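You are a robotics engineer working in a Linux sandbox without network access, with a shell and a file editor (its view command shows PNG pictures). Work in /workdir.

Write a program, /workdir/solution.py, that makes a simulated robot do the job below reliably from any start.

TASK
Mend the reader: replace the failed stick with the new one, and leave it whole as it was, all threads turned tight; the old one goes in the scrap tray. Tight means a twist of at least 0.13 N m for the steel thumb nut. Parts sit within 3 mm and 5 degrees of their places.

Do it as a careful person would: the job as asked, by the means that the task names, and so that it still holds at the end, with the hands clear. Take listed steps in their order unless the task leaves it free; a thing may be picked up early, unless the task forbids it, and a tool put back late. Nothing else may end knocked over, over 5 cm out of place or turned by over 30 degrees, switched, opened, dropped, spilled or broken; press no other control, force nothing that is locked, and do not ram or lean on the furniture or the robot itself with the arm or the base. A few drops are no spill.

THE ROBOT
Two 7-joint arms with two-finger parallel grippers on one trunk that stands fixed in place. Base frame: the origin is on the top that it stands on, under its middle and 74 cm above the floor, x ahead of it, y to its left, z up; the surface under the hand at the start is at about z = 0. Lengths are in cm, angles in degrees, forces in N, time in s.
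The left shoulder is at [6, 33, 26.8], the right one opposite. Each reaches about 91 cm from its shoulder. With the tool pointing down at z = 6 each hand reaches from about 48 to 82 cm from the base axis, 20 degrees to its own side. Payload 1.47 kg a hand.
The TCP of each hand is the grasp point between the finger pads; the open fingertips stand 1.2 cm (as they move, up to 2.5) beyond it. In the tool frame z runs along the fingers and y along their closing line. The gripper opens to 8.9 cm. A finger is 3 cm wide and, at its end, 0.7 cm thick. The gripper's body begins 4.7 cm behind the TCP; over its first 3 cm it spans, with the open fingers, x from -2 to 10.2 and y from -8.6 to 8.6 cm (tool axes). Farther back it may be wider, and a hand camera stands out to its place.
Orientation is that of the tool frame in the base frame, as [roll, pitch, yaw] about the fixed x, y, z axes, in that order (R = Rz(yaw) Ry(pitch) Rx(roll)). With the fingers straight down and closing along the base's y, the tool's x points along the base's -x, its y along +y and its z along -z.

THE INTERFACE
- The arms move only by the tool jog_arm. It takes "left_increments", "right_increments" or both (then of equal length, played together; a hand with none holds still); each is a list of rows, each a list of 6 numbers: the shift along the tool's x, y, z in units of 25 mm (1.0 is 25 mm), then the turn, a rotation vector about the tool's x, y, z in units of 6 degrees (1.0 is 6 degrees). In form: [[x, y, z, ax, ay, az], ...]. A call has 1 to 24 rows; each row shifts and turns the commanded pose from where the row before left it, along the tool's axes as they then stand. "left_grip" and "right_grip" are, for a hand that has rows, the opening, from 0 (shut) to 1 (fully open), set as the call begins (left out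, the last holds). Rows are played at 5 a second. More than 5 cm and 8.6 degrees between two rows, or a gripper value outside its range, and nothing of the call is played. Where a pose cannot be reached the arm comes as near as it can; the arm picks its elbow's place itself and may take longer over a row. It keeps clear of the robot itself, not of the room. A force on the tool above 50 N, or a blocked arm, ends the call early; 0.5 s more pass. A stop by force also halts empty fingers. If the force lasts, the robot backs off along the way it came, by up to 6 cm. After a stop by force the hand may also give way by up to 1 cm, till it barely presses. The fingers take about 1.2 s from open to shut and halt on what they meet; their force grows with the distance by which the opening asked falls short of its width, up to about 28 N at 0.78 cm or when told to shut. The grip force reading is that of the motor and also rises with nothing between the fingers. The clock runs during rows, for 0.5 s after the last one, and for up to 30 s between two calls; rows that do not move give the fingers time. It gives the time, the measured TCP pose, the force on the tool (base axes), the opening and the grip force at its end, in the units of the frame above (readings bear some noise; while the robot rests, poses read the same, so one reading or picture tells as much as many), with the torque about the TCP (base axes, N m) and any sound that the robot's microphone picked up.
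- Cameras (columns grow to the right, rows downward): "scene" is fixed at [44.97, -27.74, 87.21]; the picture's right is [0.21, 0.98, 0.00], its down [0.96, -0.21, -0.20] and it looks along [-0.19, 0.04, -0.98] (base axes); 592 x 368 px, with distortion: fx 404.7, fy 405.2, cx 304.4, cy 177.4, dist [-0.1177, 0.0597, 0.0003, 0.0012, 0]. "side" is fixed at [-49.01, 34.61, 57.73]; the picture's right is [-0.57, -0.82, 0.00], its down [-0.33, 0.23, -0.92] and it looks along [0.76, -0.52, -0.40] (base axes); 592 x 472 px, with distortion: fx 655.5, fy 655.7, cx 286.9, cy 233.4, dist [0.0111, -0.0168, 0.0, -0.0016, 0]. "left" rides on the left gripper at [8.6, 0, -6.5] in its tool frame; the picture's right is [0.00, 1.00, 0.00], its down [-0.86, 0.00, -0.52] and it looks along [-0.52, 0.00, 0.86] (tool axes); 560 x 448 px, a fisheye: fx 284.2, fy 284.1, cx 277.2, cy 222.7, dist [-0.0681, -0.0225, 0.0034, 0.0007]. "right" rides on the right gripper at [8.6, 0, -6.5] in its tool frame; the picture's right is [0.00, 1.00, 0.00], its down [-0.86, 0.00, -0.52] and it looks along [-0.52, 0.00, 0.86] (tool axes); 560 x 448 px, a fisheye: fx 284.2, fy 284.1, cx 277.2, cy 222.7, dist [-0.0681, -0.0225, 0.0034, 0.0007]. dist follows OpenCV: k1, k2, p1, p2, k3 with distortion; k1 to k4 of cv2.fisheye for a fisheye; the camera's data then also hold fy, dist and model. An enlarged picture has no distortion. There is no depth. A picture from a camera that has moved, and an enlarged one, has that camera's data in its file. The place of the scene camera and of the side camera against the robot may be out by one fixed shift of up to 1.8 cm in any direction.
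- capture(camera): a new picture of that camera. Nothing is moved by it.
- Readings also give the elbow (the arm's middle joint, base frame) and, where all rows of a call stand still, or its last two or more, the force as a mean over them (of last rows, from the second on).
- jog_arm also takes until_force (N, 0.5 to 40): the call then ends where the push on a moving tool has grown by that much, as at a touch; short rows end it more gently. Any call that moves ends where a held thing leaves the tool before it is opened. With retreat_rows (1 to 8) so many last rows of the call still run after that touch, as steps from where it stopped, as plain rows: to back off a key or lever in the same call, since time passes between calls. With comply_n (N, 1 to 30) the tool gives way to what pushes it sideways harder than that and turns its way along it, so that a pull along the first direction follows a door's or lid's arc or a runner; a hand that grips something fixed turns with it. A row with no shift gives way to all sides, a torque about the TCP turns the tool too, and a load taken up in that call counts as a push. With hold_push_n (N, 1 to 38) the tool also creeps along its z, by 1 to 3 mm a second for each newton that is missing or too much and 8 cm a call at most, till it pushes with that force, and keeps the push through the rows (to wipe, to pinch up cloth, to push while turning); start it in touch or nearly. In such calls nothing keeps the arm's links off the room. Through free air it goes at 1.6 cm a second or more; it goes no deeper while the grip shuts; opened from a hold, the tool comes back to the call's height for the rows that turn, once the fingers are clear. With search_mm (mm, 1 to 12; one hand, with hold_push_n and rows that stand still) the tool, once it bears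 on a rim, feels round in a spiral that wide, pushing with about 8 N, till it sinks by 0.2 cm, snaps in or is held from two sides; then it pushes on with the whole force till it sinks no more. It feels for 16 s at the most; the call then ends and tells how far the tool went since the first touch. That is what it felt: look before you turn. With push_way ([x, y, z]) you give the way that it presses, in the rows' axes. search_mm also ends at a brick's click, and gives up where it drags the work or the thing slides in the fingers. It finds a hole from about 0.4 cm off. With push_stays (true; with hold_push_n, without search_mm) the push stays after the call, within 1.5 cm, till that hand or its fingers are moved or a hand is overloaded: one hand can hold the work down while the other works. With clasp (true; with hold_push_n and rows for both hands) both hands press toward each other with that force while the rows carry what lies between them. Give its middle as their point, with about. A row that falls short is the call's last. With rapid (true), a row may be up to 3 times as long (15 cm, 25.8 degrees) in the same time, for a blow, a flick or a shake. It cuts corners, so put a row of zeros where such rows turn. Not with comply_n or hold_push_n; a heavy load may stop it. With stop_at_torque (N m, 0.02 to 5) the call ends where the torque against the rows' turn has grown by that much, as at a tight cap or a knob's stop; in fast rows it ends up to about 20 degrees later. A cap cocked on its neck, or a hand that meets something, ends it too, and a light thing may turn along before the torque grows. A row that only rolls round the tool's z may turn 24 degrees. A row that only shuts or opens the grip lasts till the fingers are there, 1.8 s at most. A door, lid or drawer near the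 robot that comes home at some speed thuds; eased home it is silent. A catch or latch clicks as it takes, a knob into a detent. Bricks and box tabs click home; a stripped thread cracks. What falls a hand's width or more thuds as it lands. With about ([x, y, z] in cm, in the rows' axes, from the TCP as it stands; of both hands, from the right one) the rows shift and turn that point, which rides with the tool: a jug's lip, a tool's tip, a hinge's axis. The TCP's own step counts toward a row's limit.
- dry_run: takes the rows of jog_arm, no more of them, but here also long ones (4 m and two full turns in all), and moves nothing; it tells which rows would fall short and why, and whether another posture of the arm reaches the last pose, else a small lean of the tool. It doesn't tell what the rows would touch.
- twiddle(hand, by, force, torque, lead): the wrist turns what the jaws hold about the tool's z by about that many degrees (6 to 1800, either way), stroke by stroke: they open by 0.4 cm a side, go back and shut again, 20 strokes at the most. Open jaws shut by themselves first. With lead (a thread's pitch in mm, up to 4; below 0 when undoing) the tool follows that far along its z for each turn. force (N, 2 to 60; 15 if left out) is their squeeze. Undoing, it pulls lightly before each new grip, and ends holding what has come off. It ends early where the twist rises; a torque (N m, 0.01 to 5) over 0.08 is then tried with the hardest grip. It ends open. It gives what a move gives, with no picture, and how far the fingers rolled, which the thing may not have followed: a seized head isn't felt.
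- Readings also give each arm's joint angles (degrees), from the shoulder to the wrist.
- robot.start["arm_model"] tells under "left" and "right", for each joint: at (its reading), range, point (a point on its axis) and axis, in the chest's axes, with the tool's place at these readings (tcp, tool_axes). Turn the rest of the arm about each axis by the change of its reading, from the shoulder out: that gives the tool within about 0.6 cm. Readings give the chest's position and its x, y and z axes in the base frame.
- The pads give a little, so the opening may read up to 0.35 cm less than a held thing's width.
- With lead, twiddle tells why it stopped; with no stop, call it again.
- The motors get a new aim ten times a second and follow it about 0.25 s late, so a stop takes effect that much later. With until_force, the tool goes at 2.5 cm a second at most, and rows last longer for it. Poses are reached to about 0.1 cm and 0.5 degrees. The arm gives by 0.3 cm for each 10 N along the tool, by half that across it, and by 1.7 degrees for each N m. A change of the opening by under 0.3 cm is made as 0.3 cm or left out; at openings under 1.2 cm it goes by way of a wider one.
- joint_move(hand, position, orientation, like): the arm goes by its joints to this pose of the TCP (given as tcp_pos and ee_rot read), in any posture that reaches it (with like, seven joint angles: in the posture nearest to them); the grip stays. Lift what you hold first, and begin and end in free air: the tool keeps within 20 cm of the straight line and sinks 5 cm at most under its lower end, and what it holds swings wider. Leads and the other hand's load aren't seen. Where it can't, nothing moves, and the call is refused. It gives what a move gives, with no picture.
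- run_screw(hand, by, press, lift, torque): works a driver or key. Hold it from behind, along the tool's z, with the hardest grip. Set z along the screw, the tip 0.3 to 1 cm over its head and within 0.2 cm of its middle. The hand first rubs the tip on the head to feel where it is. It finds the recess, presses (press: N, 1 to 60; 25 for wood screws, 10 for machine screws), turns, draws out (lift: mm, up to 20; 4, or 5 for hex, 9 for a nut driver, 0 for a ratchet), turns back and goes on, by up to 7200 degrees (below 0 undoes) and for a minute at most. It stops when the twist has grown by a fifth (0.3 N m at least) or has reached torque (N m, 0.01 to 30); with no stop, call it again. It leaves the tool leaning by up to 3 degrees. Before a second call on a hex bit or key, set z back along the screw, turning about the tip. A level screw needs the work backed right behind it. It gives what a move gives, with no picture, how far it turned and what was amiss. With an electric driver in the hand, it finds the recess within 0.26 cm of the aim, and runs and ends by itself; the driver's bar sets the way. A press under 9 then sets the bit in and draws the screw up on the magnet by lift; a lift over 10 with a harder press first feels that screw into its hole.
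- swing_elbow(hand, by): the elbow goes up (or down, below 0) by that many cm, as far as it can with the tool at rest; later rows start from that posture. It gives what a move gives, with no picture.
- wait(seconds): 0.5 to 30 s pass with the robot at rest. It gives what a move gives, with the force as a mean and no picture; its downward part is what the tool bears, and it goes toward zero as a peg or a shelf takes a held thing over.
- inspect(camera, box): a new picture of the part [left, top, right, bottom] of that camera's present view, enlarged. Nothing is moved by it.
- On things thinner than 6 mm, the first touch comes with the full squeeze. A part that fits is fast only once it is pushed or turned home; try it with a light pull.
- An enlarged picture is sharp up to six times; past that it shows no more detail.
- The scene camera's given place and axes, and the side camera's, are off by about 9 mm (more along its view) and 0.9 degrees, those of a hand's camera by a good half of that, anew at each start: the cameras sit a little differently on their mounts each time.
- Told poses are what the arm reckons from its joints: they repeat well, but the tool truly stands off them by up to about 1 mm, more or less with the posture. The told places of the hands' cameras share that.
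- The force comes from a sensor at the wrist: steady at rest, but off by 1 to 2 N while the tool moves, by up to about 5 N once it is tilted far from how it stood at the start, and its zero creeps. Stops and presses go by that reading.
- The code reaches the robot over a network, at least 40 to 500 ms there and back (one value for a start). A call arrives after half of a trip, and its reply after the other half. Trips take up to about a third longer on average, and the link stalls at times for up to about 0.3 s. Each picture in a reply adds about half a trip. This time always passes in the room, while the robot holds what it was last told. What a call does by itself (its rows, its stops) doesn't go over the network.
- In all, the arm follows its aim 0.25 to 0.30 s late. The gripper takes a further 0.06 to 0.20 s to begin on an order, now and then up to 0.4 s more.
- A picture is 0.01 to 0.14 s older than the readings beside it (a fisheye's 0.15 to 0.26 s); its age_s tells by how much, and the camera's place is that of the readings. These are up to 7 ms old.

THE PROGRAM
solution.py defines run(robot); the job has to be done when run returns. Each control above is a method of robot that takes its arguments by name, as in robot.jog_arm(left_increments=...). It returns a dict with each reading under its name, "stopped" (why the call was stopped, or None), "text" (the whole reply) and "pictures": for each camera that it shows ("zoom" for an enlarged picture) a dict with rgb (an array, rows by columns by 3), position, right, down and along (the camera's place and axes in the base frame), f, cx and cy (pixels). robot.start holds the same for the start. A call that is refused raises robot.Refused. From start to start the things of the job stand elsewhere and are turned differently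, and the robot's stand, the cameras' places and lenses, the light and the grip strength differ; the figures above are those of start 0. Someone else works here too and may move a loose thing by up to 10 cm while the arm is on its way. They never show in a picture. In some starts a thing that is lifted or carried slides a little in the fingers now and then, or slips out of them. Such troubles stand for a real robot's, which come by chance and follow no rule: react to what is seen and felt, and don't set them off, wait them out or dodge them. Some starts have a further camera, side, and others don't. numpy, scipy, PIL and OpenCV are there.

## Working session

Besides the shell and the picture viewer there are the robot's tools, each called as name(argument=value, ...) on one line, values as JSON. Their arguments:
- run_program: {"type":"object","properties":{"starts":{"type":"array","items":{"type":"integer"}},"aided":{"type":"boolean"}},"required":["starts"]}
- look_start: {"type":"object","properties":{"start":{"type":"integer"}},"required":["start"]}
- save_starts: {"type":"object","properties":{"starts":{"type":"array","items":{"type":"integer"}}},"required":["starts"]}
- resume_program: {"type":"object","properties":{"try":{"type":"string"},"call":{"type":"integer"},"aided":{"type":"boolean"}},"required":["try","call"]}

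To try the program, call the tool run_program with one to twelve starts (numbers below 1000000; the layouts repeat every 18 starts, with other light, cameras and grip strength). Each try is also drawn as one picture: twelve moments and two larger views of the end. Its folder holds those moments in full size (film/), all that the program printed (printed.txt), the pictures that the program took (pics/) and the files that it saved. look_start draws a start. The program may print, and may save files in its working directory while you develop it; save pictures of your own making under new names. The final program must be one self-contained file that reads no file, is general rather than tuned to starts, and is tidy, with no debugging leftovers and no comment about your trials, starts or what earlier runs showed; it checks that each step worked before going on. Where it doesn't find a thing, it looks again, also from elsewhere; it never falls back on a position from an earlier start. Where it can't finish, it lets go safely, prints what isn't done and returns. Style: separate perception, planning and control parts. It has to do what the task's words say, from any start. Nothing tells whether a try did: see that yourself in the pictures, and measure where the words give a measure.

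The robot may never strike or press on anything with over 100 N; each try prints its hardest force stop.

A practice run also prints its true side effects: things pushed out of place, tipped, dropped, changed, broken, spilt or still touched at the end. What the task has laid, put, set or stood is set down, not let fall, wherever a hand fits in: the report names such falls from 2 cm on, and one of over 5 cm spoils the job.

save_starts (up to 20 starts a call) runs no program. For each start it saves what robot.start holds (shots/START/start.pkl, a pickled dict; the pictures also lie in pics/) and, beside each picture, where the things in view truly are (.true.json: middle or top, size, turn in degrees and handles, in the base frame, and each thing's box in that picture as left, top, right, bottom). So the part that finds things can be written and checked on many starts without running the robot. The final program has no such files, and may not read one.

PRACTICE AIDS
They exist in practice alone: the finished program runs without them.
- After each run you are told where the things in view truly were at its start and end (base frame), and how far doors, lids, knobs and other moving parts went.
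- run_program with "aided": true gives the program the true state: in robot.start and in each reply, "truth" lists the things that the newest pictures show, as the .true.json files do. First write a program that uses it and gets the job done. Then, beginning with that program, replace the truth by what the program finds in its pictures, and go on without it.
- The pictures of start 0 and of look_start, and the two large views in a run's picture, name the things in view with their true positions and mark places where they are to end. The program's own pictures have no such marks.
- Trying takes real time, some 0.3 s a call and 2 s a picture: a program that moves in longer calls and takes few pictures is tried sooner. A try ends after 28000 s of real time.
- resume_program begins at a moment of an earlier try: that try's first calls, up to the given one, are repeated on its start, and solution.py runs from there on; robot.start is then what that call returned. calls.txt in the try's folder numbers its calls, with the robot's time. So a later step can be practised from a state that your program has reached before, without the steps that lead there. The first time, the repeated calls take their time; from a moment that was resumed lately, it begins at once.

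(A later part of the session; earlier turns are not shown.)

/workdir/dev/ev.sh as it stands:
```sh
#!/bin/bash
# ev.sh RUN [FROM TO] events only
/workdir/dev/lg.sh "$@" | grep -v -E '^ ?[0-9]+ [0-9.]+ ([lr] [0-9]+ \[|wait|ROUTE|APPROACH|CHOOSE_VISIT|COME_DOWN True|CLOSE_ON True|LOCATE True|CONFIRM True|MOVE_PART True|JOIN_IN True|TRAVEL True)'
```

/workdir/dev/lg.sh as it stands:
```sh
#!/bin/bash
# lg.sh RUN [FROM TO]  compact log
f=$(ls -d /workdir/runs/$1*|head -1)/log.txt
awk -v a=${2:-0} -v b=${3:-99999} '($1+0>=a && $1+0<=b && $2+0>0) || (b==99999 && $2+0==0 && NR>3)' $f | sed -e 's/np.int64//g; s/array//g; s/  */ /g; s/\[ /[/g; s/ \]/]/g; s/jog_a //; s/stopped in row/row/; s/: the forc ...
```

run_program(starts=[199,200,201,202,203,204,205,206,207,208,209,210])

```text
start 199: the program ran to its end; ended at 1647 s after 830 calls; force stops 0; side effects: none; picture: runs/055_start199/film.png
truly, at the start (base frame, cm): reader base middle [32.9, -3.1, 2.0], turned -117.0 degrees; heat sink middle [32.9, -3.1, 3.1], turned -117.0 degrees; fan hood middle [32.9, -3.1, 3.8], turned -117.0 degrees; new stick middle [20.9, -22.6, 0.4], turned -9.0 degrees; steel thumb nut middle [36.5, 4.0, 3.5], turned -117.0 degrees; steel thumb nut middle [29.2, -10.2, 3.5], turned -117.0 degrees; scrap tray top [30.0, -23.3, 0.4], turned -90.0 degrees; scrap tray middle [30.0, -23.3, 1.1], turned -90.0 degrees; side panel middle [38.5, 26.7, 5.8], turned -90.0 degrees; side panel middle [42.1, 26.7, 5.8], turned -90.0 degrees; reader leaflet middle [61.6, -15.6, 13.3], turned -91.0 degrees; red thumb nut middle [28.5, 18.2, 0.6], turned -90.0 degrees; side panel holder middle [40.0, 26.7, 0.8], turned -90.0 degrees; red thumb nut middle [28.5, 23.7,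 0.6], turned -90.0 degrees; backup cell middle [19.5, 19.2, 2.5], turned -90.0 degrees; case fan middle [20.5, 25.7, 2.9], turned -90.0 degrees
truly, at the end (base frame, cm): reader base middle [32.8, -2.9, 2.0], turned -117.0 degrees; heat sink middle [32.8, -2.9, 3.1], turned -117.0 degrees; fan hood middle [32.8, -2.9, 3.8], turned -116.0 degrees; new stick middle [32.7, -3.2, 1.8], turned -27.0 degrees; steel thumb nut middle [36.4, 4.2, 3.5], turned -64.0 degrees; steel thumb nut middle [29.2, -10.1, 3.5], turned -32.0 degrees; failed stick middle [30.0, -23.2, 0.8], turned -180.0 degrees; scrap tray top [30.1, -23.3, 0.4], turned -90.0 degrees
== 0 [0 0s] find the reader, the new stick and the tray
== 1 [52 107s] take the first nut off
== 2 [178 348s] take the second nut off
== 3 [302 574s] take the hood off
== 4 [320 607s] take the heat sink off
== 5 [336 638s] look into the reader
== 6 [339 642s] pull the plug
== 7 [373 719s] put the plug aside
== 8 [382 736s] draw the old stick from its socket
== 9 [426 822s] put the old stick in the tray
== 10 [445 859s] lay the new stick in
== 11 [474 930s] push the new stick home
== 12 [517 1021s] push the plug in
== 13 [543 1073s] put the heat sink on
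== 14 [561 1107s] put the hood on
== 15 [579 1140s] put the first nut on
== 16 [599 1180s] tighten the first nut
== 17 [701 1375s] put the second nut on
== 18 [722 1422s] tighten the second nut
== 19 [825 1631s] check the work
[830 1647s] The reader is mended.
END calls 830 sim 1647 real 2209 cpu 63

start 200: the program ran to its end; ended at 1548 s after 834 calls; force stops 0; side effects: none; picture: runs/055_start200/film.png
truly, at the start (base frame, cm): reader base middle [29.4, -1.4, 2.0], turned -131.0 degrees; heat sink middle [29.4, -1.4, 3.1], turned -131.0 degrees; fan hood middle [29.4, -1.4, 3.8], turned -131.0 degrees; new stick middle [13.7, -14.3, 0.4], turned 26.0 degrees; steel thumb nut middle [34.6, 4.6, 3.5], turned -131.0 degrees; steel thumb nut middle [24.2, -7.5, 3.5], turned -131.0 degrees; scrap tray top [30.0, -23.3, 0.4], turned -90.0 degrees; reader leaflet middle [59.4, -4.2, 13.3], turned -83.0 degrees; side panel middle [42.1, 26.7, 5.8], turned -90.0 degrees; side panel middle [38.5, 26.7, 5.8], turned -90.0 degrees; side panel holder middle [40.0, 26.7, 0.8], turned -90.0 degrees; red thumb nut middle [28.5, 18.2, 0.6], turned -90.0 degrees; scrap tray middle [30.0, -23.3, 1.1], turned -90.0 degrees; red thumb nut middle [28.5, 23.7, 0.6], turned -90.0 degrees; backup cell middle [19.5, 19.2, 2.5], turned -90.0 degrees; red thumb nut middle [28.5, 29.2, 0.6], turned -90.0 degrees
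truly, at the end (base frame, cm): reader base middle [29.4, -1.5, 2.0], turned -130.0 degrees; heat sink middle [29.4, -1.5, 3.1], turned -131.0 degrees; fan hood middle [29.5, -1.5, 3.8], turned -130.0 degrees; new stick middle [29.2, -1.8, 1.8], turned -40.0 degrees; steel thumb nut middle [34.6, 4.6, 3.5], turned -51.0 degrees; steel thumb nut middle [24.3, -7.6, 3.5], turned 151.0 degrees; failed stick middle [30.1, -23.5, 0.8], turned -180.0 degrees; scrap tray top [30.0, -23.4, 0.4], turned -90.0 degrees
== 0 [0 0s] find the reader, the new stick and the tray
== 1 [52 103s] take the first nut off
== 2 [178 325s] take the second nut off
== 3 [302 539s] take the hood off
== 4 [318 570s] take the heat sink off
== 5 [333 598s] look into the reader
== 6 [336 602s] pull the plug
== 7 [378 700s] put the plug aside
== 8 [387 714s] draw the old stick from its socket
== 9 [430 793s] put the old stick in the tray
== 10 [449 827s] lay the new stick in
== 11 [466 854s] push the new stick home
== 12 [511 942s] push the plug in
== 13 [541 996s] put the heat sink on
== 14 [559 1029s] put the hood on
== 15 [577 1058s] put the first nut on
== 16 [604 1119s] tighten the first nut
== 17 [709 1311s] put the second nut on
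== 18 [727 1343s] tighten the second nut
== 19 [829 1532s] check the work
[834 1548s] The reader is mended.
END calls 834 sim 1548 real 2185 cpu 62

start 201: the program ran to its end; ended at 1756 s after 845 calls; force stops 0; side effects: none; picture: runs/055_start201/film.png
truly, at the start (base frame, cm): reader base middle [25.8, 5.0, 2.0], turned -93.0 degrees; heat sink middle [25.8, 5.0, 3.1], turned -93.0 degrees; fan hood middle [25.8, 5.0, 3.8], turned -93.0 degrees; new stick middle [22.4, -21.6, 0.4], turned 33.0 degrees; steel thumb nut middle [26.2, 13.0, 3.5], turned -93.0 degrees; steel thumb nut middle [25.4, -2.9, 3.5], turned -93.0 degrees; scrap tray top [10.8, -18.5, 0.4], turned -55.0 degrees; side panel middle [42.1, 26.7, 5.8], turned -90.0 degrees; side panel middle [38.5, 26.7, 5.8], turned -90.0 degrees; side panel holder middle [40.0, 26.7, 0.8], turned -90.0 degrees; red thumb nut middle [28.5, 18.2, 0.6], turned -90.0 degrees; red thumb nut middle [28.5, 23.7, 0.6], turned -90.0 degrees; red thumb nut middle [28.5, 29.2, 0.6], turned -90.0 degrees; reader leaflet middle [59.9, 3.1, 13.3], turned -86.0 degrees; dust filter middle [20.5, 29.1, 4.0], turned -90.0 degrees; case fan middle [20.5, 25.7, 2.9], turned -90.0 degrees
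truly, at the end (base frame, cm): reader base middle [25.7, 5.1, 2.0], turned -93.0 degrees; heat sink middle [25.8, 5.2, 3.1], turned -93.0 degrees; fan hood middle [25.8, 5.2, 3.8], turned -93.0 degrees; new stick middle [25.7, 4.8, 1.8], turned -3.0 degrees; retaining plug middle [25.9, 9.3, 1.8], turned -158.0 degrees; steel thumb nut middle [26.1, 13.1, 3.5], turned -14.0 degrees; steel thumb nut middle [25.3, -2.8, 3.5], turned -161.0 degrees; failed stick middle [11.0, -18.7, 0.8], turned -145.0 degrees; scrap tray top [10.8, -18.5, 0.4], turned -55.0 degrees
== 0 [0 0s] find the reader, the new stick and the tray
== 1 [52 114s] take the first nut off
== 2 [178 366s] take the second nut off
== 3 [302 608s] take the hood off
== 4 [318 643s] take the heat sink off
== 5 [334 676s] look into the reader
== 6 [337 680s] pull the plug
== 7 [379 790s] put the plug aside
== 8 [388 806s] draw the old stick from its socket
== 9 [434 905s] put the old stick in the tray
== 10 [453 944s] lay the new stick in
== 11 [483 998s] push the new stick home
== 12 [527 1098s] push the plug in
== 13 [557 1161s] put the heat sink on
== 14 [575 1196s] put the hood on
== 15 [594 1235s] put the first nut on
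== 16 [613 1274s] tighten the first nut
== 17 [718 1494s] put the second nut on
== 18 [737 1529s] tighten the second nut
== 19 [840 1739s] check the work
[845 1756s] The reader is mended.
END calls 845 sim 1756 real 2327 cpu 68

start 202: the program ran to its end; ended at 1555 s after 866 calls; force stops 0; side effects: none; picture: runs/055_start202/film.png
truly, at the start (base frame, cm): reader base middle [30.1, 5.2, 2.0], turned -92.0 degrees; heat sink middle [30.1, 5.2, 3.1], turned -92.0 degrees; fan hood middle [30.1, 5.2, 3.8], turned -92.0 degrees; new stick middle [12.5, -11.9, 0.4], turned -13.0 degrees; steel thumb nut middle [30.4, 13.2, 3.5], turned -92.0 degrees; steel thumb nut middle [29.8, -2.8, 3.5], turned -92.0 degrees; scrap tray top [30.2, -12.1, 0.4], turned 2.0 degrees; reader leaflet middle [56.2, -15.0, 13.3], turned -85.0 degrees; scrap tray middle [30.2, -12.1, 1.1], turned 2.0 degrees; side panel middle [38.5, 26.7, 5.8], turned -90.0 degrees; side panel middle [42.1, 26.7, 5.8], turned -90.0 degrees; red thumb nut middle [28.5, 18.2, 0.6], turned -90.0 degrees; red thumb nut middle [28.5, 23.7, 0.6], turned -90.0 degrees; side panel holder middle [40.0, 26.7, 0.8], turned -90.0 degrees; backup cell middle [19.5, 19.2, 2.5], turned -90.0 degrees; case fan middle [20.5, 25.7, 2.9], turned -90.0 degrees
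truly, at the end (base frame, cm): reader base middle [30.1, 5.3, 2.0], turned -91.0 degrees; heat sink middle [30.1, 5.2, 3.1], turned -90.0 degrees; fan hood middle [30.1, 5.2, 3.8], turned -91.0 degrees; new stick middle [30.1, 4.9, 1.8], turned -1.0 degrees; steel thumb nut middle [30.2, 13.3, 3.5], turned -30.0 degrees; steel thumb nut middle [29.9, -2.7, 3.5], turned -2.0 degrees; failed stick middle [30.5, -12.0, 0.8], turned -88.0 degrees; scrap tray top [30.2, -12.1, 0.4], turned 2.0 degrees
== 0 [0 0s] find the reader, the new stick and the tray
== 1 [62 120s] take the first nut off
== 2 [188 333s] take the second nut off
== 3 [313 536s] take the hood off
== 4 [330 568s] take the heat sink off
== 5 [346 596s] look into the reader
== 6 [349 599s] pull the plug
== 7 [391 690s] put the plug aside
== 8 [403 717s] draw the old stick from its socket
== 9 [449 802s] put the old stick in the tray
== 10 [467 829s] lay the new stick in
== 11 [491 886s] push the new stick home
== 12 [538 976s] push the plug in
== 13 [566 1024s] put the heat sink on
== 14 [584 1054s] put the hood on
== 15 [607 1096s] put the first nut on
== 16 [631 1131s] tighten the first nut
== 17 [735 1322s] put the second nut on
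== 18 [758 1359s] tighten the second nut
== 19 [861 1541s] check the work
[866 1555s] The reader is mended.
END calls 866 sim 1555 real 2171 cpu 65

start 203: the program ran to its end; ended at 1521 s after 839 calls; force stops 0; side effects: none; picture: runs/055_start203/film.png
truly, at the start (base frame, cm): reader base middle [21.0, -3.7, 2.0], turned -110.0 degrees; heat sink middle [21.0, -3.7, 3.1], turned -110.0 degrees; fan hood middle [21.0, -3.7, 3.8], turned -110.0 degrees; new stick middle [21.9, -29.5, 0.4], turned -24.0 degrees; steel thumb nut middle [23.7, 3.8, 3.5], turned -110.0 degrees; steel thumb nut middle [18.3, -11.2, 3.5], turned -110.0 degrees; scrap tray top [35.0, -22.6, 0.4], turned -149.0 degrees; reader leaflet middle [58.6, -18.4, 13.3], turned -90.0 degrees; side panel middle [47.1, 21.7, 5.8], turned -90.0 degrees; side panel middle [43.5, 21.7, 5.8], turned -90.0 degrees; scrap tray middle [35.0, -22.6, 1.1], turned -149.0 degrees; side panel holder middle [45.0, 21.7, 0.8], turned -90.0 degrees; red thumb nut middle [33.5, 13.2, 0.6], turned -90.0 degrees; red thumb nut middle [33.5, 18.7, 0.6], turned -90.0 degrees; backup cell middle [24.5, 14.2, 2.5], turned -90.0 degrees; red thumb nut middle [33.5, 24.2, 0.6], turned -90.0 degrees
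truly, at the end (base frame, cm): reader base middle [21.1, -3.8, 2.0], turned -109.0 degrees; heat sink middle [21.2, -3.8, 3.1], turned -109.0 degrees; fan hood middle [21.2, -3.7, 3.8], turned -109.0 degrees; new stick middle [21.0, -4.1, 1.8], turned -19.0 degrees; steel thumb nut middle [23.7, 3.8, 3.5], turned 6.0 degrees; steel thumb nut middle [18.5, -11.3, 3.5], turned -22.0 degrees; failed stick middle [34.8, -22.7, 0.8], turned 122.0 degrees; scrap tray top [35.0, -22.6, 0.4], turned -149.0 degrees
== 0 [0 0s] find the reader, the new stick and the tray
== 1 [53 103s] take the first nut off
== 2 [179 320s] take the second nut off
== 3 [303 520s] take the hood off
== 4 [318 546s] take the heat sink off
== 5 [334 573s] look into the reader
== 6 [337 577s] pull the plug
== 7 [377 667s] put the plug aside
== 8 [387 686s] draw the old stick from its socket
== 9 [430 763s] put the old stick in the tray
== 10 [450 803s] lay the new stick in
== 11 [472 852s] push the new stick home
== 12 [515 936s] push the plug in
== 13 [541 978s] put the heat sink on
== 14 [559 1007s] put the hood on
== 15 [585 1065s] put the first nut on
== 16 [608 1103s] tighten the first nut
== 17 [713 1295s] put the second nut on
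== 18 [731 1321s] tighten the second nut
== 19 [834 1506s] check the work
[839 1521s] The reader is mended.
END calls 839 sim 1521 real 2041 cpu 65

start 204: the program ran to its end; ended at 1683 s after 873 calls; force stops 0; side effects: none; picture: runs/055_start204/film.png
truly, at the start (base frame, cm): reader base middle [18.1, 5.8, 2.0], turned -55.0 degrees; heat sink middle [18.1, 5.8, 3.1], turned -55.0 degrees; fan hood middle [18.1, 5.8, 3.8], turned -55.0 degrees; new stick middle [12.8, -19.3, 0.4], turned 9.0 degrees; retaining plug middle [15.7, 9.2, 1.8], turned -55.0 degrees; steel thumb nut middle [13.5, 12.3, 3.5], turned -55.0 degrees; steel thumb nut middle [22.7, -0.8, 3.5], turned -55.0 degrees; failed stick middle [18.3, 5.5, 1.8], turned 35.0 degrees; scrap tray top [30.6, -15.4, 0.4], turned -32.0 degrees; reader leaflet middle [55.8, -6.3, 13.3], turned -91.0 degrees; side panel middle [42.1, 26.7, 5.8], turned -90.0 degrees; side panel middle [38.5, 26.7, 5.8], turned -90.0 degrees; side panel holder middle [40.0, 26.7, 0.8], turned -90.0 degrees; scrap tray middle [30.6, -15.4, 1.1], turned -32.0 degrees; red thumb nut middle [28.5, 18.2, 0.6], turned -90.0 degrees; red thumb nut middle [28.5, 23.7, 0.6], turned -90.0 degrees
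truly, at the end (base frame, cm): reader base middle [18.1, 5.8, 2.0], turned -54.0 degrees; heat sink middle [18.1, 5.8, 3.1], turned -54.0 degrees; fan hood middle [18.1, 5.8, 3.8], turned -55.0 degrees; new stick middle [18.3, 5.6, 1.8], turned 36.0 degrees; retaining plug middle [15.7, 9.3, 1.8], turned -9.0 degrees; steel thumb nut middle [13.4, 12.3, 3.5], turned 1.0 degrees; steel thumb nut middle [22.7, -0.7, 3.5], turned -56.0 degrees; failed stick middle [30.8, -15.6, 0.8], turned -121.0 degrees; scrap tray top [30.6, -15.4, 0.4], turned -32.0 degrees
== 0 [0 0s] find the reader, the new stick and the tray
== 1 [64 134s] take the first nut off
== 2 [190 363s] take the second nut off
== 3 [330 618s] take the hood off
== 4 [347 652s] take the heat sink off
== 5 [366 688s] look into the reader
== 6 [369 692s] pull the plug
== 7 [403 766s] put the plug aside
== 8 [415 795s] draw the old stick from its socket
== 9 [461 887s] put the old stick in the tray
== 10 [480 923s] lay the new stick in
== 11 [511 977s] push the new stick home
== 12 [556 1070s] push the plug in
== 13 [584 1123s] put the heat sink on
== 14 [602 1157s] put the hood on
== 15 [621 1196s] put the first nut on
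== 16 [639 1225s] tighten the first nut
== 17 [742 1425s] put the second nut on
== 18 [765 1476s] tighten the second nut
== 19 [868 1667s] check the work
[873 1683s] The reader is mended.
END calls 873 sim 1683 real 2240 cpu 70

start 205: the program ran to its end; ended at 1544 s after 842 calls; force stops 0; side effects: none; picture: runs/055_start205/film.png
truly, at the start (base frame, cm): reader base middle [36.9, -3.7, 2.0], turned -64.0 degrees; heat sink middle [36.9, -3.7, 3.1], turned -64.0 degrees; fan hood middle [36.9, -3.7, 3.8], turned -64.0 degrees; new stick middle [34.5, -24.7, 0.4], turned 27.0 degrees; steel thumb nut middle [33.4, 3.5, 3.5], turned -64.0 degrees; steel thumb nut middle [40.5, -10.8, 3.5], turned -64.0 degrees; scrap tray top [15.9, -14.6, 0.4], turned 4.0 degrees; side panel middle [43.5, 26.7, 5.8], turned -90.0 degrees; side panel middle [47.1, 26.7, 5.8], turned -90.0 degrees; red thumb nut middle [33.5, 18.2, 0.6], turned -90.0 degrees; backup cell middle [24.5, 19.2, 2.5], turned -90.0 degrees; red thumb nut middle [33.5, 23.7, 0.6], turned -90.0 degrees; case fan middle [25.5, 25.7, 2.9], turned -90.0 degrees; dust filter middle [25.5, 29.1, 4.0], turned -90.0 degrees; reader leaflet middle [61.2, -12.6, 13.3], turned -90.0 degrees; side panel holder middle [45.0, 26.7, 0.8], turned -90.0 degrees
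truly, at the end (base frame, cm): reader base middle [37.0, -3.7, 2.0], turned -64.0 degrees; heat sink middle [37.1, -3.7, 3.1], turned -64.0 degrees; fan hood middle [37.0, -3.7, 3.8], turned -65.0 degrees; new stick middle [37.1, -4.0, 1.8], turned 26.0 degrees; steel thumb nut middle [33.5, 3.5, 3.5], turned -9.0 degrees; steel thumb nut middle [40.5, -10.9, 3.5], turned 17.0 degrees; failed stick middle [16.3, -14.6, 0.8], turned 94.0 degrees; scrap tray top [15.9, -14.6, 0.4], turned 4.0 degrees
== 0 [0 0s] find the reader, the new stick and the tray
== 1 [53 102s] take the first nut off
== 2 [179 323s] take the second nut off
== 3 [303 530s] take the hood off
== 4 [319 561s] take the heat sink off
== 5 [335 591s] look into the reader
== 6 [338 595s] pull the plug
== 7 [375 678s] put the plug aside
== 8 [387 706s] draw the old stick from its socket
== 9 [433 793s] put the old stick in the tray
== 10 [456 843s] lay the new stick in
== 11 [473 872s] push the new stick home
== 12 [523 969s] push the plug in
== 13 [554 1023s] put the heat sink on
== 14 [572 1057s] put the hood on
== 15 [591 1091s] put the first nut on
== 16 [613 1129s] tighten the first nut
== 17 [716 1314s] put the second nut on
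== 18 [734 1343s] tighten the second nut
== 19 [837 1530s] check the work
[842 1544s] The reader is mended.
END calls 842 sim 1544 real 2135 cpu 60

start 206: the program ran to its end; ended at 1949 s after 898 calls; force stops 1, the hardest at 50 N; side effects: none; picture: runs/055_start206/film.png
truly, at the start (base frame, cm): reader base middle [19.3, 2.0, 2.0], turned -108.0 degrees; heat sink middle [19.3, 2.0, 3.1], turned -108.0 degrees; fan hood middle [19.3, 2.0, 3.8], turned -108.0 degrees; new stick middle [21.9, -29.2, 0.4], turned 15.0 degrees; steel thumb nut middle [21.7, 9.6, 3.5], turned -108.0 degrees; steel thumb nut middle [16.9, -5.6, 3.5], turned -108.0 degrees; scrap tray top [35.8, -21.1, 0.4], turned -76.0 degrees; side panel middle [43.5, 21.7, 5.8], turned -90.0 degrees; side panel middle [47.1, 21.7, 5.8], turned -90.0 degrees; scrap tray middle [35.8, -21.1, 1.1], turned -76.0 degrees; reader leaflet middle [61.9, -15.9, 13.3], turned -85.0 degrees; side panel holder middle [45.0, 21.7, 0.8], turned -90.0 degrees; red thumb nut middle [33.5, 18.7, 0.6], turned -90.0 degrees; red thumb nut middle [33.5, 13.2, 0.6], turned -90.0 degrees; red thumb nut middle [33.5, 24.2, 0.6], turned -90.0 degrees; dust filter middle [25.5, 24.1, 4.0], turned -90.0 degrees
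truly, at the end (base frame, cm): reader base middle [19.4, 2.1, 2.0], turned -110.0 degrees; heat sink middle [19.4, 2.1, 3.1], turned -110.0 degrees; fan hood middle [19.4, 2.0, 3.8], turned -110.0 degrees; new stick middle [19.3, 1.8, 1.8], turned -20.0 degrees; retaining plug middle [20.8, 6.0, 1.8], turned 26.0 degrees; steel thumb nut middle [22.1, 9.6, 3.5], turned -113.0 degrees; steel thumb nut middle [16.7, -5.4, 3.5], turned -18.0 degrees; failed stick middle [36.1, -21.3, 0.8], turned -166.0 degrees; scrap tray top [35.8, -21.1, 0.4], turned -76.0 degrees
== 0 [0 0s] find the reader, the new stick and the tray
== 1 [72 168s] take the first nut off
== 2 [198 427s] take the second nut off
== 3 [322 678s] take the hood off
== 4 [338 715s] take the heat sink off
== 5 [354 749s] look into the reader
== 6 [357 753s] pull the plug
== 7 [430 957s] put the plug aside
== 8 [443 982s] draw the old stick from its socket
== 9 [489 1084s] put the old stick in the tray
== 10 [508 1124s] lay the new stick in
== 11 [527 1162s] push the new stick home
== 12 [569 1262s] push the plug in
== 13 [599 1325s] put the heat sink on
== 14 [617 1363s] put the hood on
== 15 [644 1416s] put the first nut on
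== 16 [663 1451s] tighten the first nut
== 17 [768 1669s] put the second nut on
== 18 [790 1712s] tighten the second nut
== 19 [893 1932s] check the work
[898 1949s] The reader is mended.
END calls 898 sim 1949 real 2602 cpu 82

start 207: the program ran to its end; ended at 2012 s after 991 calls; force stops 0; side effects: none; picture: runs/055_start207/film.png
truly, at the start (base frame, cm): reader base middle [22.1, -12.9, 2.0], turned -52.0 degrees; heat sink middle [22.1, -12.9, 3.1], turned -52.0 degrees; fan hood middle [22.1, -12.9, 3.8], turned -52.0 degrees; new stick middle [10.5, -22.9, 0.4], turned -8.0 degrees; steel thumb nut middle [17.1, -6.6, 3.5], turned -52.0 degrees; steel thumb nut middle [27.0, -19.2, 3.5], turned -52.0 degrees; scrap tray top [25.0, -33.3, 0.4], turned -90.0 degrees; reader leaflet middle [47.3, -21.9, 13.3], turned -78.0 degrees; side panel middle [37.1, 16.7, 5.8], turned -90.0 degrees; side panel middle [33.5, 16.7, 5.8], turned -90.0 degrees; red thumb nut middle [23.5, 8.2, 0.6], turned -90.0 degrees; side panel holder middle [35.0, 16.7, 0.8], turned -90.0 degrees; red thumb nut middle [23.5, 13.7, 0.6], turned -90.0 degrees; scrap tray middle [25.0, -33.3, 1.1], turned -90.0 degrees; backup cell middle [14.5, 9.2, 2.5], turned -90.0 degrees; red thumb nut middle [23.5, 19.2, 0.6], turned -90.0 degrees
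truly, at the end (base frame, cm): reader base middle [22.1, -12.8, 2.0], turned -52.0 degrees; heat sink middle [22.1, -12.8, 3.1], turned -53.0 degrees; fan hood middle [22.1, -12.6, 3.8], turned -52.0 degrees; new stick middle [22.3, -13.0, 1.8], turned 38.0 degrees; steel thumb nut middle [17.2, -6.4, 3.5], turned 38.0 degrees; steel thumb nut middle [27.0, -19.1, 3.5], turned 6.0 degrees; failed stick middle [25.1, -33.1, 0.8], turned 0.0 degrees; scrap tray top [25.0, -33.3, 0.4], turned -90.0 degrees
== 0 [0 0s] find the reader, the new stick and the tray
== 1 [62 141s] take the first nut off
== 2 [190 380s] take the second nut off
== 3 [314 604s] take the hood off
== 4 [338 669s] take the heat sink off
== 5 [355 705s] look into the reader
== 6 [359 713s] pull the plug
== 7 [394 790s] put the plug aside
[397 796s] Trouble: the plug slipped out of the fingers; looking for it.
[410 829s] Trouble: the fingers can't get at the plug where it lies; trying another way.
== 8 [481 1014s] draw the old stick from its socket
== 9 [527 1108s] put the old stick in the tray
== 10 [548 1154s] lay the new stick in
== 11 [577 1213s] push the new stick home
== 12 [628 1313s] push the plug in
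== 13 [658 1371s] put the heat sink on
== 14 [677 1407s] put the hood on
== 15 [716 1494s] put the first nut on
== 16 [749 1552s] tighten the first nut
== 17 [860 1750s] put the second nut on
== 18 [879 1791s] tighten the second nut
== 19 [984 1994s] check the work
[991 2012s] The reader is mended.
END calls 991 sim 2012 real 2669 cpu 135

start 208: the program ran to its end; ended at 1665 s after 856 calls; force stops 0; side effects: none; picture: runs/055_start208/film.png
truly, at the start (base frame, cm): reader base middle [21.5, 2.7, 2.0], turned -88.0 degrees; heat sink middle [21.5, 2.7, 3.1], turned -88.0 degrees; fan hood middle [21.5, 2.7, 3.8], turned -88.0 degrees; new stick middle [27.9, -12.6, 0.4], turned 3.0 degrees; steel thumb nut middle [21.2, 10.7, 3.5], turned -88.0 degrees; steel thumb nut middle [21.7, -5.3, 3.5], turned -88.0 degrees; scrap tray top [35.0, -23.3, 0.4], turned -90.0 degrees; side panel middle [43.5, 26.7, 5.8], turned -90.0 degrees; side panel middle [47.1, 26.7, 5.8], turned -90.0 degrees; red thumb nut middle [33.5, 18.2, 0.6], turned -90.0 degrees; side panel holder middle [45.0, 26.7, 0.8], turned -90.0 degrees; red thumb nut middle [33.5, 23.7, 0.6], turned -90.0 degrees; red thumb nut middle [33.5, 29.2, 0.6], turned -90.0 degrees; backup cell middle [24.5, 19.2, 2.5], turned -90.0 degrees; case fan middle [25.5, 25.7, 2.9], turned -90.0 degrees; dust filter middle [25.5, 29.1, 4.0], turned -90.0 degrees
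truly, at the end (base frame, cm): reader base middle [21.5, 2.6, 2.0], turned -88.0 degrees; heat sink middle [21.4, 2.5, 3.1], turned -88.0 degrees; fan hood middle [21.5, 2.5, 3.8], turned -88.0 degrees; new stick middle [21.5, 2.3, 1.8], turned 2.0 degrees; steel thumb nut middle [21.3, 10.6, 3.5], turned -1.0 degrees; steel thumb nut middle [21.8, -5.4, 3.5], turned 32.0 degrees; failed stick middle [35.2, -23.6, 0.8], turned 180.0 degrees; scrap tray top [35.0, -23.4, 0.4], turned -90.0 degrees
== 0 [0 0s] find the reader, the new stick and the tray
== 1 [52 110s] take the first nut off
== 2 [178 344s] take the second nut off
== 3 [302 569s] take the hood off
== 4 [318 600s] take the heat sink off
== 5 [334 631s] look into the reader
== 6 [337 634s] pull the plug
== 7 [374 721s] put the plug aside
== 8 [388 750s] draw the old stick from its socket
== 9 [435 844s] put the old stick in the tray
== 10 [456 881s] lay the new stick in
== 11 [473 910s] push the new stick home
== 12 [519 1006s] push the plug in
== 13 [549 1060s] put the heat sink on
== 14 [568 1094s] put the hood on
== 15 [603 1182s] put the first nut on
== 16 [626 1224s] tighten the first nut
== 17 [730 1424s] put the second nut on
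== 18 [748 1456s] tighten the second nut
== 19 [851 1650s] check the work
[856 1665s] The reader is mended.
END calls 856 sim 1665 real 2277 cpu 64

start 209: the program ran to its end; ended at 1778 s after 864 calls; force stops 0; side effects: none; picture: runs/055_start209/film.png
truly, at the start (base frame, cm): reader base middle [24.2, -6.5, 2.0], turned -87.0 degrees; heat sink middle [24.2, -6.5, 3.1], turned -87.0 degrees; fan hood middle [24.2, -6.5, 3.8], turned -87.0 degrees; new stick middle [11.3, -13.2, 0.4], turned -18.0 degrees; steel thumb nut middle [23.8, 1.5, 3.5], turned -87.0 degrees; steel thumb nut middle [24.6, -14.4, 3.5], turned -87.0 degrees; scrap tray top [35.7, -22.7, 0.4], turned 111.0 degrees; reader leaflet middle [61.4, -14.4, 13.3], turned -78.0 degrees; side panel middle [47.1, 21.7, 5.8], turned -90.0 degrees; side panel middle [43.5, 21.7, 5.8], turned -90.0 degrees; red thumb nut middle [33.5, 13.2, 0.6], turned -90.0 degrees; scrap tray middle [35.7, -22.7, 1.1], turned 111.0 degrees; side panel holder middle [45.0, 21.7, 0.8], turned -90.0 degrees; red thumb nut middle [33.5, 18.7, 0.6], turned -90.0 degrees; backup cell middle [24.5, 14.2, 2.5], turned -90.0 degrees; case fan middle [25.5, 20.7, 2.9], turned -90.0 degrees
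truly, at the end (base frame, cm): reader base middle [24.2, -6.3, 2.0], turned -87.0 degrees; heat sink middle [24.3, -6.3, 3.1], turned -87.0 degrees; fan hood middle [24.3, -6.3, 3.8], turned -88.0 degrees; new stick middle [24.2, -6.7, 1.8], turned 3.0 degrees; steel thumb nut middle [23.8, 1.7, 3.5], turned -32.0 degrees; steel thumb nut middle [24.6, -14.3, 3.5], turned -59.0 degrees; failed stick middle [35.8, -22.4, 0.8], turned -159.0 degrees; scrap tray top [35.7, -22.7, 0.4], turned 111.0 degrees
== 0 [0 0s] find the reader, the new stick and the tray
== 1 [52 110s] take the first nut off
[172 353s] Trouble: the first nut slipped out of the fingers; looking for it.
== 2 [200 411s] take the second nut off
== 3 [324 647s] take the hood off
== 4 [342 682s] take the heat sink off
== 5 [357 715s] look into the reader
== 6 [360 719s] pull the plug
== 7 [398 819s] put the plug aside
== 8 [409 842s] draw the old stick from its socket
== 9 [449 923s] put the old stick in the tray
== 10 [468 962s] lay the new stick in
== 11 [497 1033s] push the new stick home
== 12 [545 1135s] push the plug in
== 13 [572 1190s] put the heat sink on
== 14 [590 1223s] put the hood on
== 15 [610 1268s] put the first nut on
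== 16 [628 1301s] tighten the first nut
== 17 [733 1514s] put the second nut on
== 18 [756 1555s] tighten the second nut
== 19 [859 1760s] check the work
[864 1778s] The reader is mended.
END calls 864 sim 1778 real 2385 cpu 75

start 210: the program ran to its end; ended at 1925 s after 886 calls; force stops 0; side effects: none; picture: runs/055_start210/film.png
truly, at the start (base frame, cm): reader base middle [32.8, -4.5, 2.0], turned -50.0 degrees; heat sink middle [32.8, -4.5, 3.1], turned -50.0 degrees; fan hood middle [32.8, -4.5, 3.8], turned -50.0 degrees; new stick middle [18.9, -10.0, 0.4], turned 26.0 degrees; steel thumb nut middle [27.7, 1.7, 3.5], turned -50.0 degrees; steel thumb nut middle [38.0, -10.6, 3.5], turned -50.0 degrees; scrap tray top [35.0, -23.3, 0.4], turned -90.0 degrees; side panel middle [43.5, 26.7, 5.8], turned -90.0 degrees; side panel middle [47.1, 26.7, 5.8], turned -90.0 degrees; red thumb nut middle [33.5, 18.2, 0.6], turned -90.0 degrees; side panel holder middle [45.0, 26.7, 0.8], turned -90.0 degrees; red thumb nut middle [33.5, 23.7, 0.6], turned -90.0 degrees; backup cell middle [24.5, 19.2, 2.5], turned -90.0 degrees; reader leaflet middle [57.7, -14.8, 13.3], turned -96.0 degrees; red thumb nut middle [33.5, 29.2, 0.6], turned -90.0 degrees; case fan middle [25.5, 25.7, 2.9], turned -90.0 degrees
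truly, at the end (base frame, cm): reader base middle [32.8, -4.5, 2.0], turned -50.0 degrees; heat sink middle [32.8, -4.5, 3.1], turned -50.0 degrees; fan hood middle [32.8, -4.6, 3.8], turned -50.0 degrees; new stick middle [33.0, -4.8, 1.8], turned 40.0 degrees; steel thumb nut middle [27.6, 1.6, 3.5], turned 76.0 degrees; steel thumb nut middle [38.0, -10.6, 3.5], turned 13.0 degrees; failed stick middle [35.1, -23.6, 0.8], turned 0.0 degrees; scrap tray top [35.0, -23.3, 0.4], turned -90.0 degrees
== 0 [0 0s] find the reader, the new stick and the tray
== 1 [62 147s] take the first nut off
== 2 [188 405s] take the second nut off
[305 639s] Trouble: the second nut slipped out of the fingers; looking for it.
[325 688s] Trouble: the second nut slipped out of the fingers; looking for it.
== 3 [352 756s] take the hood off
== 4 [368 791s] take the heat sink off
== 5 [383 825s] look into the reader
== 6 [386 829s] pull the plug
== 7 [424 926s] put the plug aside
== 8 [437 959s] draw the old stick from its socket
== 9 [484 1073s] put the old stick in the tray
== 10 [502 1108s] lay the new stick in
== 11 [519 1143s] push the new stick home
== 12 [562 1233s] push the plug in
== 13 [593 1299s] put the heat sink on
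== 14 [611 1337s] put the hood on
== 15 [630 1378s] put the first nut on
== 16 [648 1414s] tighten the first nut
== 17 [753 1639s] put the second nut on
== 18 [776 1684s] tighten the second nut
== 19 [881 1905s] check the work
[886 1925s] The reader is mended.
END calls 886 sim 1925 real 2568 cpu 100
```

```bash
cd /workdir && for s in 199 200 201 202 203 204 205 206 207 208 209 210; do echo -n "$s: "; grep -B1 "RUN_DOWN True" runs/055_start$s/log.txt | grep jog | sed -E 's/.* 0\. +([0-9.]+)\] .* T \[[^,]*, [^,]*, ([^]]*)\] w ([0-9.]+).*/roll \1 T \2 w \3;/' | tr '\n' ' '; echo; done; dev/ev.sh 055_start207 677 760 | cut -c1-170 | head -70
```

```text
199: roll 6. T 0.27 w 2.16; roll 6. T 0.2 w 2.16; 
200: roll 6. T 0.2 w 2.2; roll 6. T 0.27 w 2.17; 
201: roll 6. T 0.19 w 2.16; roll 6. T 0.24 w 2.16; 
202: roll 6. T 0.21 w 2.17; roll 6. T 0.23 w 2.17; 
203: roll 6. T 0.26 w 2.17; roll 6. T 0.19 w 2.17; 
204: roll 6. T 0.28 w 2.16; roll 6. T 0.24 w 2.16; 
205: roll 6. T 0.23 w 2.16; roll 6. T 0.27 w 2.16; 
206: roll 6. T 0.25 w 2.15; roll 6. T 0.27 w 2.15; 
207: roll 6. T 0.25 w 2.18; roll 6. T 0.24 w 2.18; 
208: roll 6. T 0.22 w 2.17; roll 6. T 0.24 w 2.17; 
209: roll 6. T 0.25 w 2.17; roll 6. T 0.23 w 2.17; 
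210: roll 6. T 0.24 w 2.15; roll 6. T 0.22 w 2.15; 
 677 1407.3 REFIT heat sink on reader True rating 0.89 moved [-0.03 0 0 0.04 -0.1 -0.15] 
 677 1407.3 ===== 14 put the hood on
 679 1412.8 REFUSED joint_move it found no way there; nothing moved
 680 1414.3 joint l 1 [0 0 0 0 0 0] -> [21.77, -12.32, 34.01] [-179.9, 0.1, -52.5] F [-0.7, 0.3, -0.8] T [-0.04, -0.09, 0.02] w 5.98 q [59 0 12 98 0 82 18] 
 681 1419.5 joint l 1 [0 0 0 0 0 0] -> [-35.6, 56.95, 34.01] [-179.8, 0.3, 150.2] F [-0.7, 0.2, -1.0] T [-0.02, -0.08, 0.02] w 5.98 q [-138 0 -12 98 0 82 0] 
 685 1431.4 joint r 1 [0 0 0 0 0 0] -> [39.49, 1.39, 34.01] [180.0, 0.0, 52.8] F [-0.1, -0.6, -0.7] T [0.09, -0.03, -0.01] w 6.15 q [36 0 9 98 0 82 -7] 
 687 1435.3 RATE hood right 0.97 [51.53 13.71 0] yaw 52.7 moved [0.1 -0.03 0 0 0 -0.04] 
 694 1454.4 RATE reader right 0.91 [22.04 -12.83 -0.03] yaw -51.8 moved [0.08 0.07 -0.03 0 0.03 0.58] 
 695 1454.4 REFIT hood on right True rating 0.96 moved [0 0 -0.04 -0.01 0.06 -0.1] 
 698 1462.9 THREAD_ON True
 700 1466.4 SLIDE_ON False
 701 1467.8 MOVE_PART False cpu 2.8
 703 1471.0 RATE reader right 0.93 [22.03 -12.81 -0.02] yaw -51.9 moved [-0.02 0 -0.02 -0.02 0.05 -0.03] 
 704 1471.0 REFIT hood on right True rating 0.93 moved [0 0 -0.36 0.02 -0.08 -0.02] 
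 711 1487.9 THREAD_ON True
 712 1490.5 SLIDE_ON True
 715 1494.0 RATE reader right 0.74 [22.05 -12.81 0] yaw -51.9 moved [0.01 0.02 0 -0.29 -0.03 -0.01] 
 716 1494.0 REFIT hood on reader True rating 0.96 moved [0 -0.01 0.01 -0.04 0 0.03] 
 716 1494.0 ===== 15 put the first nut on
 718 1504.4 joint r 1 [0 0 0 0 0 0] -> [-35.57, -56.93, 33.96] [179.9, 0.0, -150.0] F [-0.1, -1.1, -0.3] T [0.16, -0.03, 0.0] w 6.19 q [-136 0 -14 98 0 81 0] 
 722 1511.0 REFUSED joint_move it found no way there; nothing moved
 723 1512.4 joint l 1 [0 0 0 0 0 0] -> [-35.55, 57.03, 33.96] [-179.8, 0.2, 150.1] F [-0.7, 0.2, -0.9] T [-0.04, -0.08, 0.02] w 3.2 q [-144 0 -6 98 0 82 0] 
 724 1520.3 joint l 1 [0 0 0 0 0 0] -> [7.96, -11.94, 34.01] [179.9, 0.1, -22.1] F [-0.6, 0.4, -1.1] T [-0.06, -0.06, 0.01] w 3.2 q [78 -6 9 105 1 81 65] 
 726 1524.0 RATE first nut left 0.98 [7.99 -11.84 0] yaw 157.9 moved [0.06 -0.06 0 0 0 0] 
 732 1538.0 RATE reader left 0.49 [21.96 -12.85 -0.01] yaw -51.8 moved [-0.02 -0.1 -0.01 -0.02 0.01 0.05] 
 734 1538.0 RATE reader left 0.08 [33.99 -2.49 0.08] yaw -112.9 moved [-0.85 0.29 0.08 0.08 -0.01 -4.93] 
 735 1538.0 RATE reader left 0.09 [34.18 -1.92 0.02] yaw -113.1 moved [0.73 0.37 0.02 0.07 0.02 -5.14] 
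 736 1538.0 RATE reader left 0.06 [32.58 -5.7 0] yaw -112.9 moved [0.75 -0.04 0 0.03 0 -4.93] 
 737 1538.0 REFIT first nut on left True rating 0.98 moved [0 0.01 -0.04 -0.01 0.22 0] 
 739 1545.8 THREAD_ON True
 741 1549.0 START_NUT (np.True_, np.float64(-0.05), [])
 744 1552.0 RATE reader left 0.47 [22.01 -12.82 0.04] yaw -52.4 moved [0.01 0.06 0.04 -0.11 0.11 -0.62] 
 746 1552.0 RATE reader left 0.18 [26.55 -18.7 -0.02] yaw -52.6 moved [0.17 -0.03 -0.02 -0.03 -0.01 -0.63] 
 747 1552.0 RATE reader left 0.38 [22.01 -12.83 0.1] yaw -52.4 moved [0.07 -0.37 0.1 -0.08 0.27 -0.39] 
 748 1552.0 RATE reader left 0.08 [33.97 -3.63 -0.03] yaw -107.6 moved [0.46 0.78 -0.03 0 0.02 0.43] 
 749 1552.0 REFIT first nut on reader True rating 0.98 moved [0.02 0 0 0 0.03 0] 
 749 1552.0 ===== 16 tighten the first nut
 752 1558.7 RATE reader left 0.47 [22.02 -12.83 0.05] yaw -52.5 moved [0.01 0 0.05 -0.13 0.12 -0.03] 
 754 1558.7 RATE reader left 0.19 [26.53 -18.68 -0.06] yaw -52.7 moved [0.14 -0.09 -0.06 -0.03 0 -0.74] 
 755 1558.7 RATE reader left 0.37 [22.03 -12.85 0.13] yaw -52.4 moved [0.03 -0.01 0.13 -0.08 0.28 -0.36] 
 756 1558.7 RATE reader left 0.10 [34.28 -2.71 0.03] yaw -107.9 moved [-0.18 0.85 0.03 0.02 0.02 0.11] 
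```

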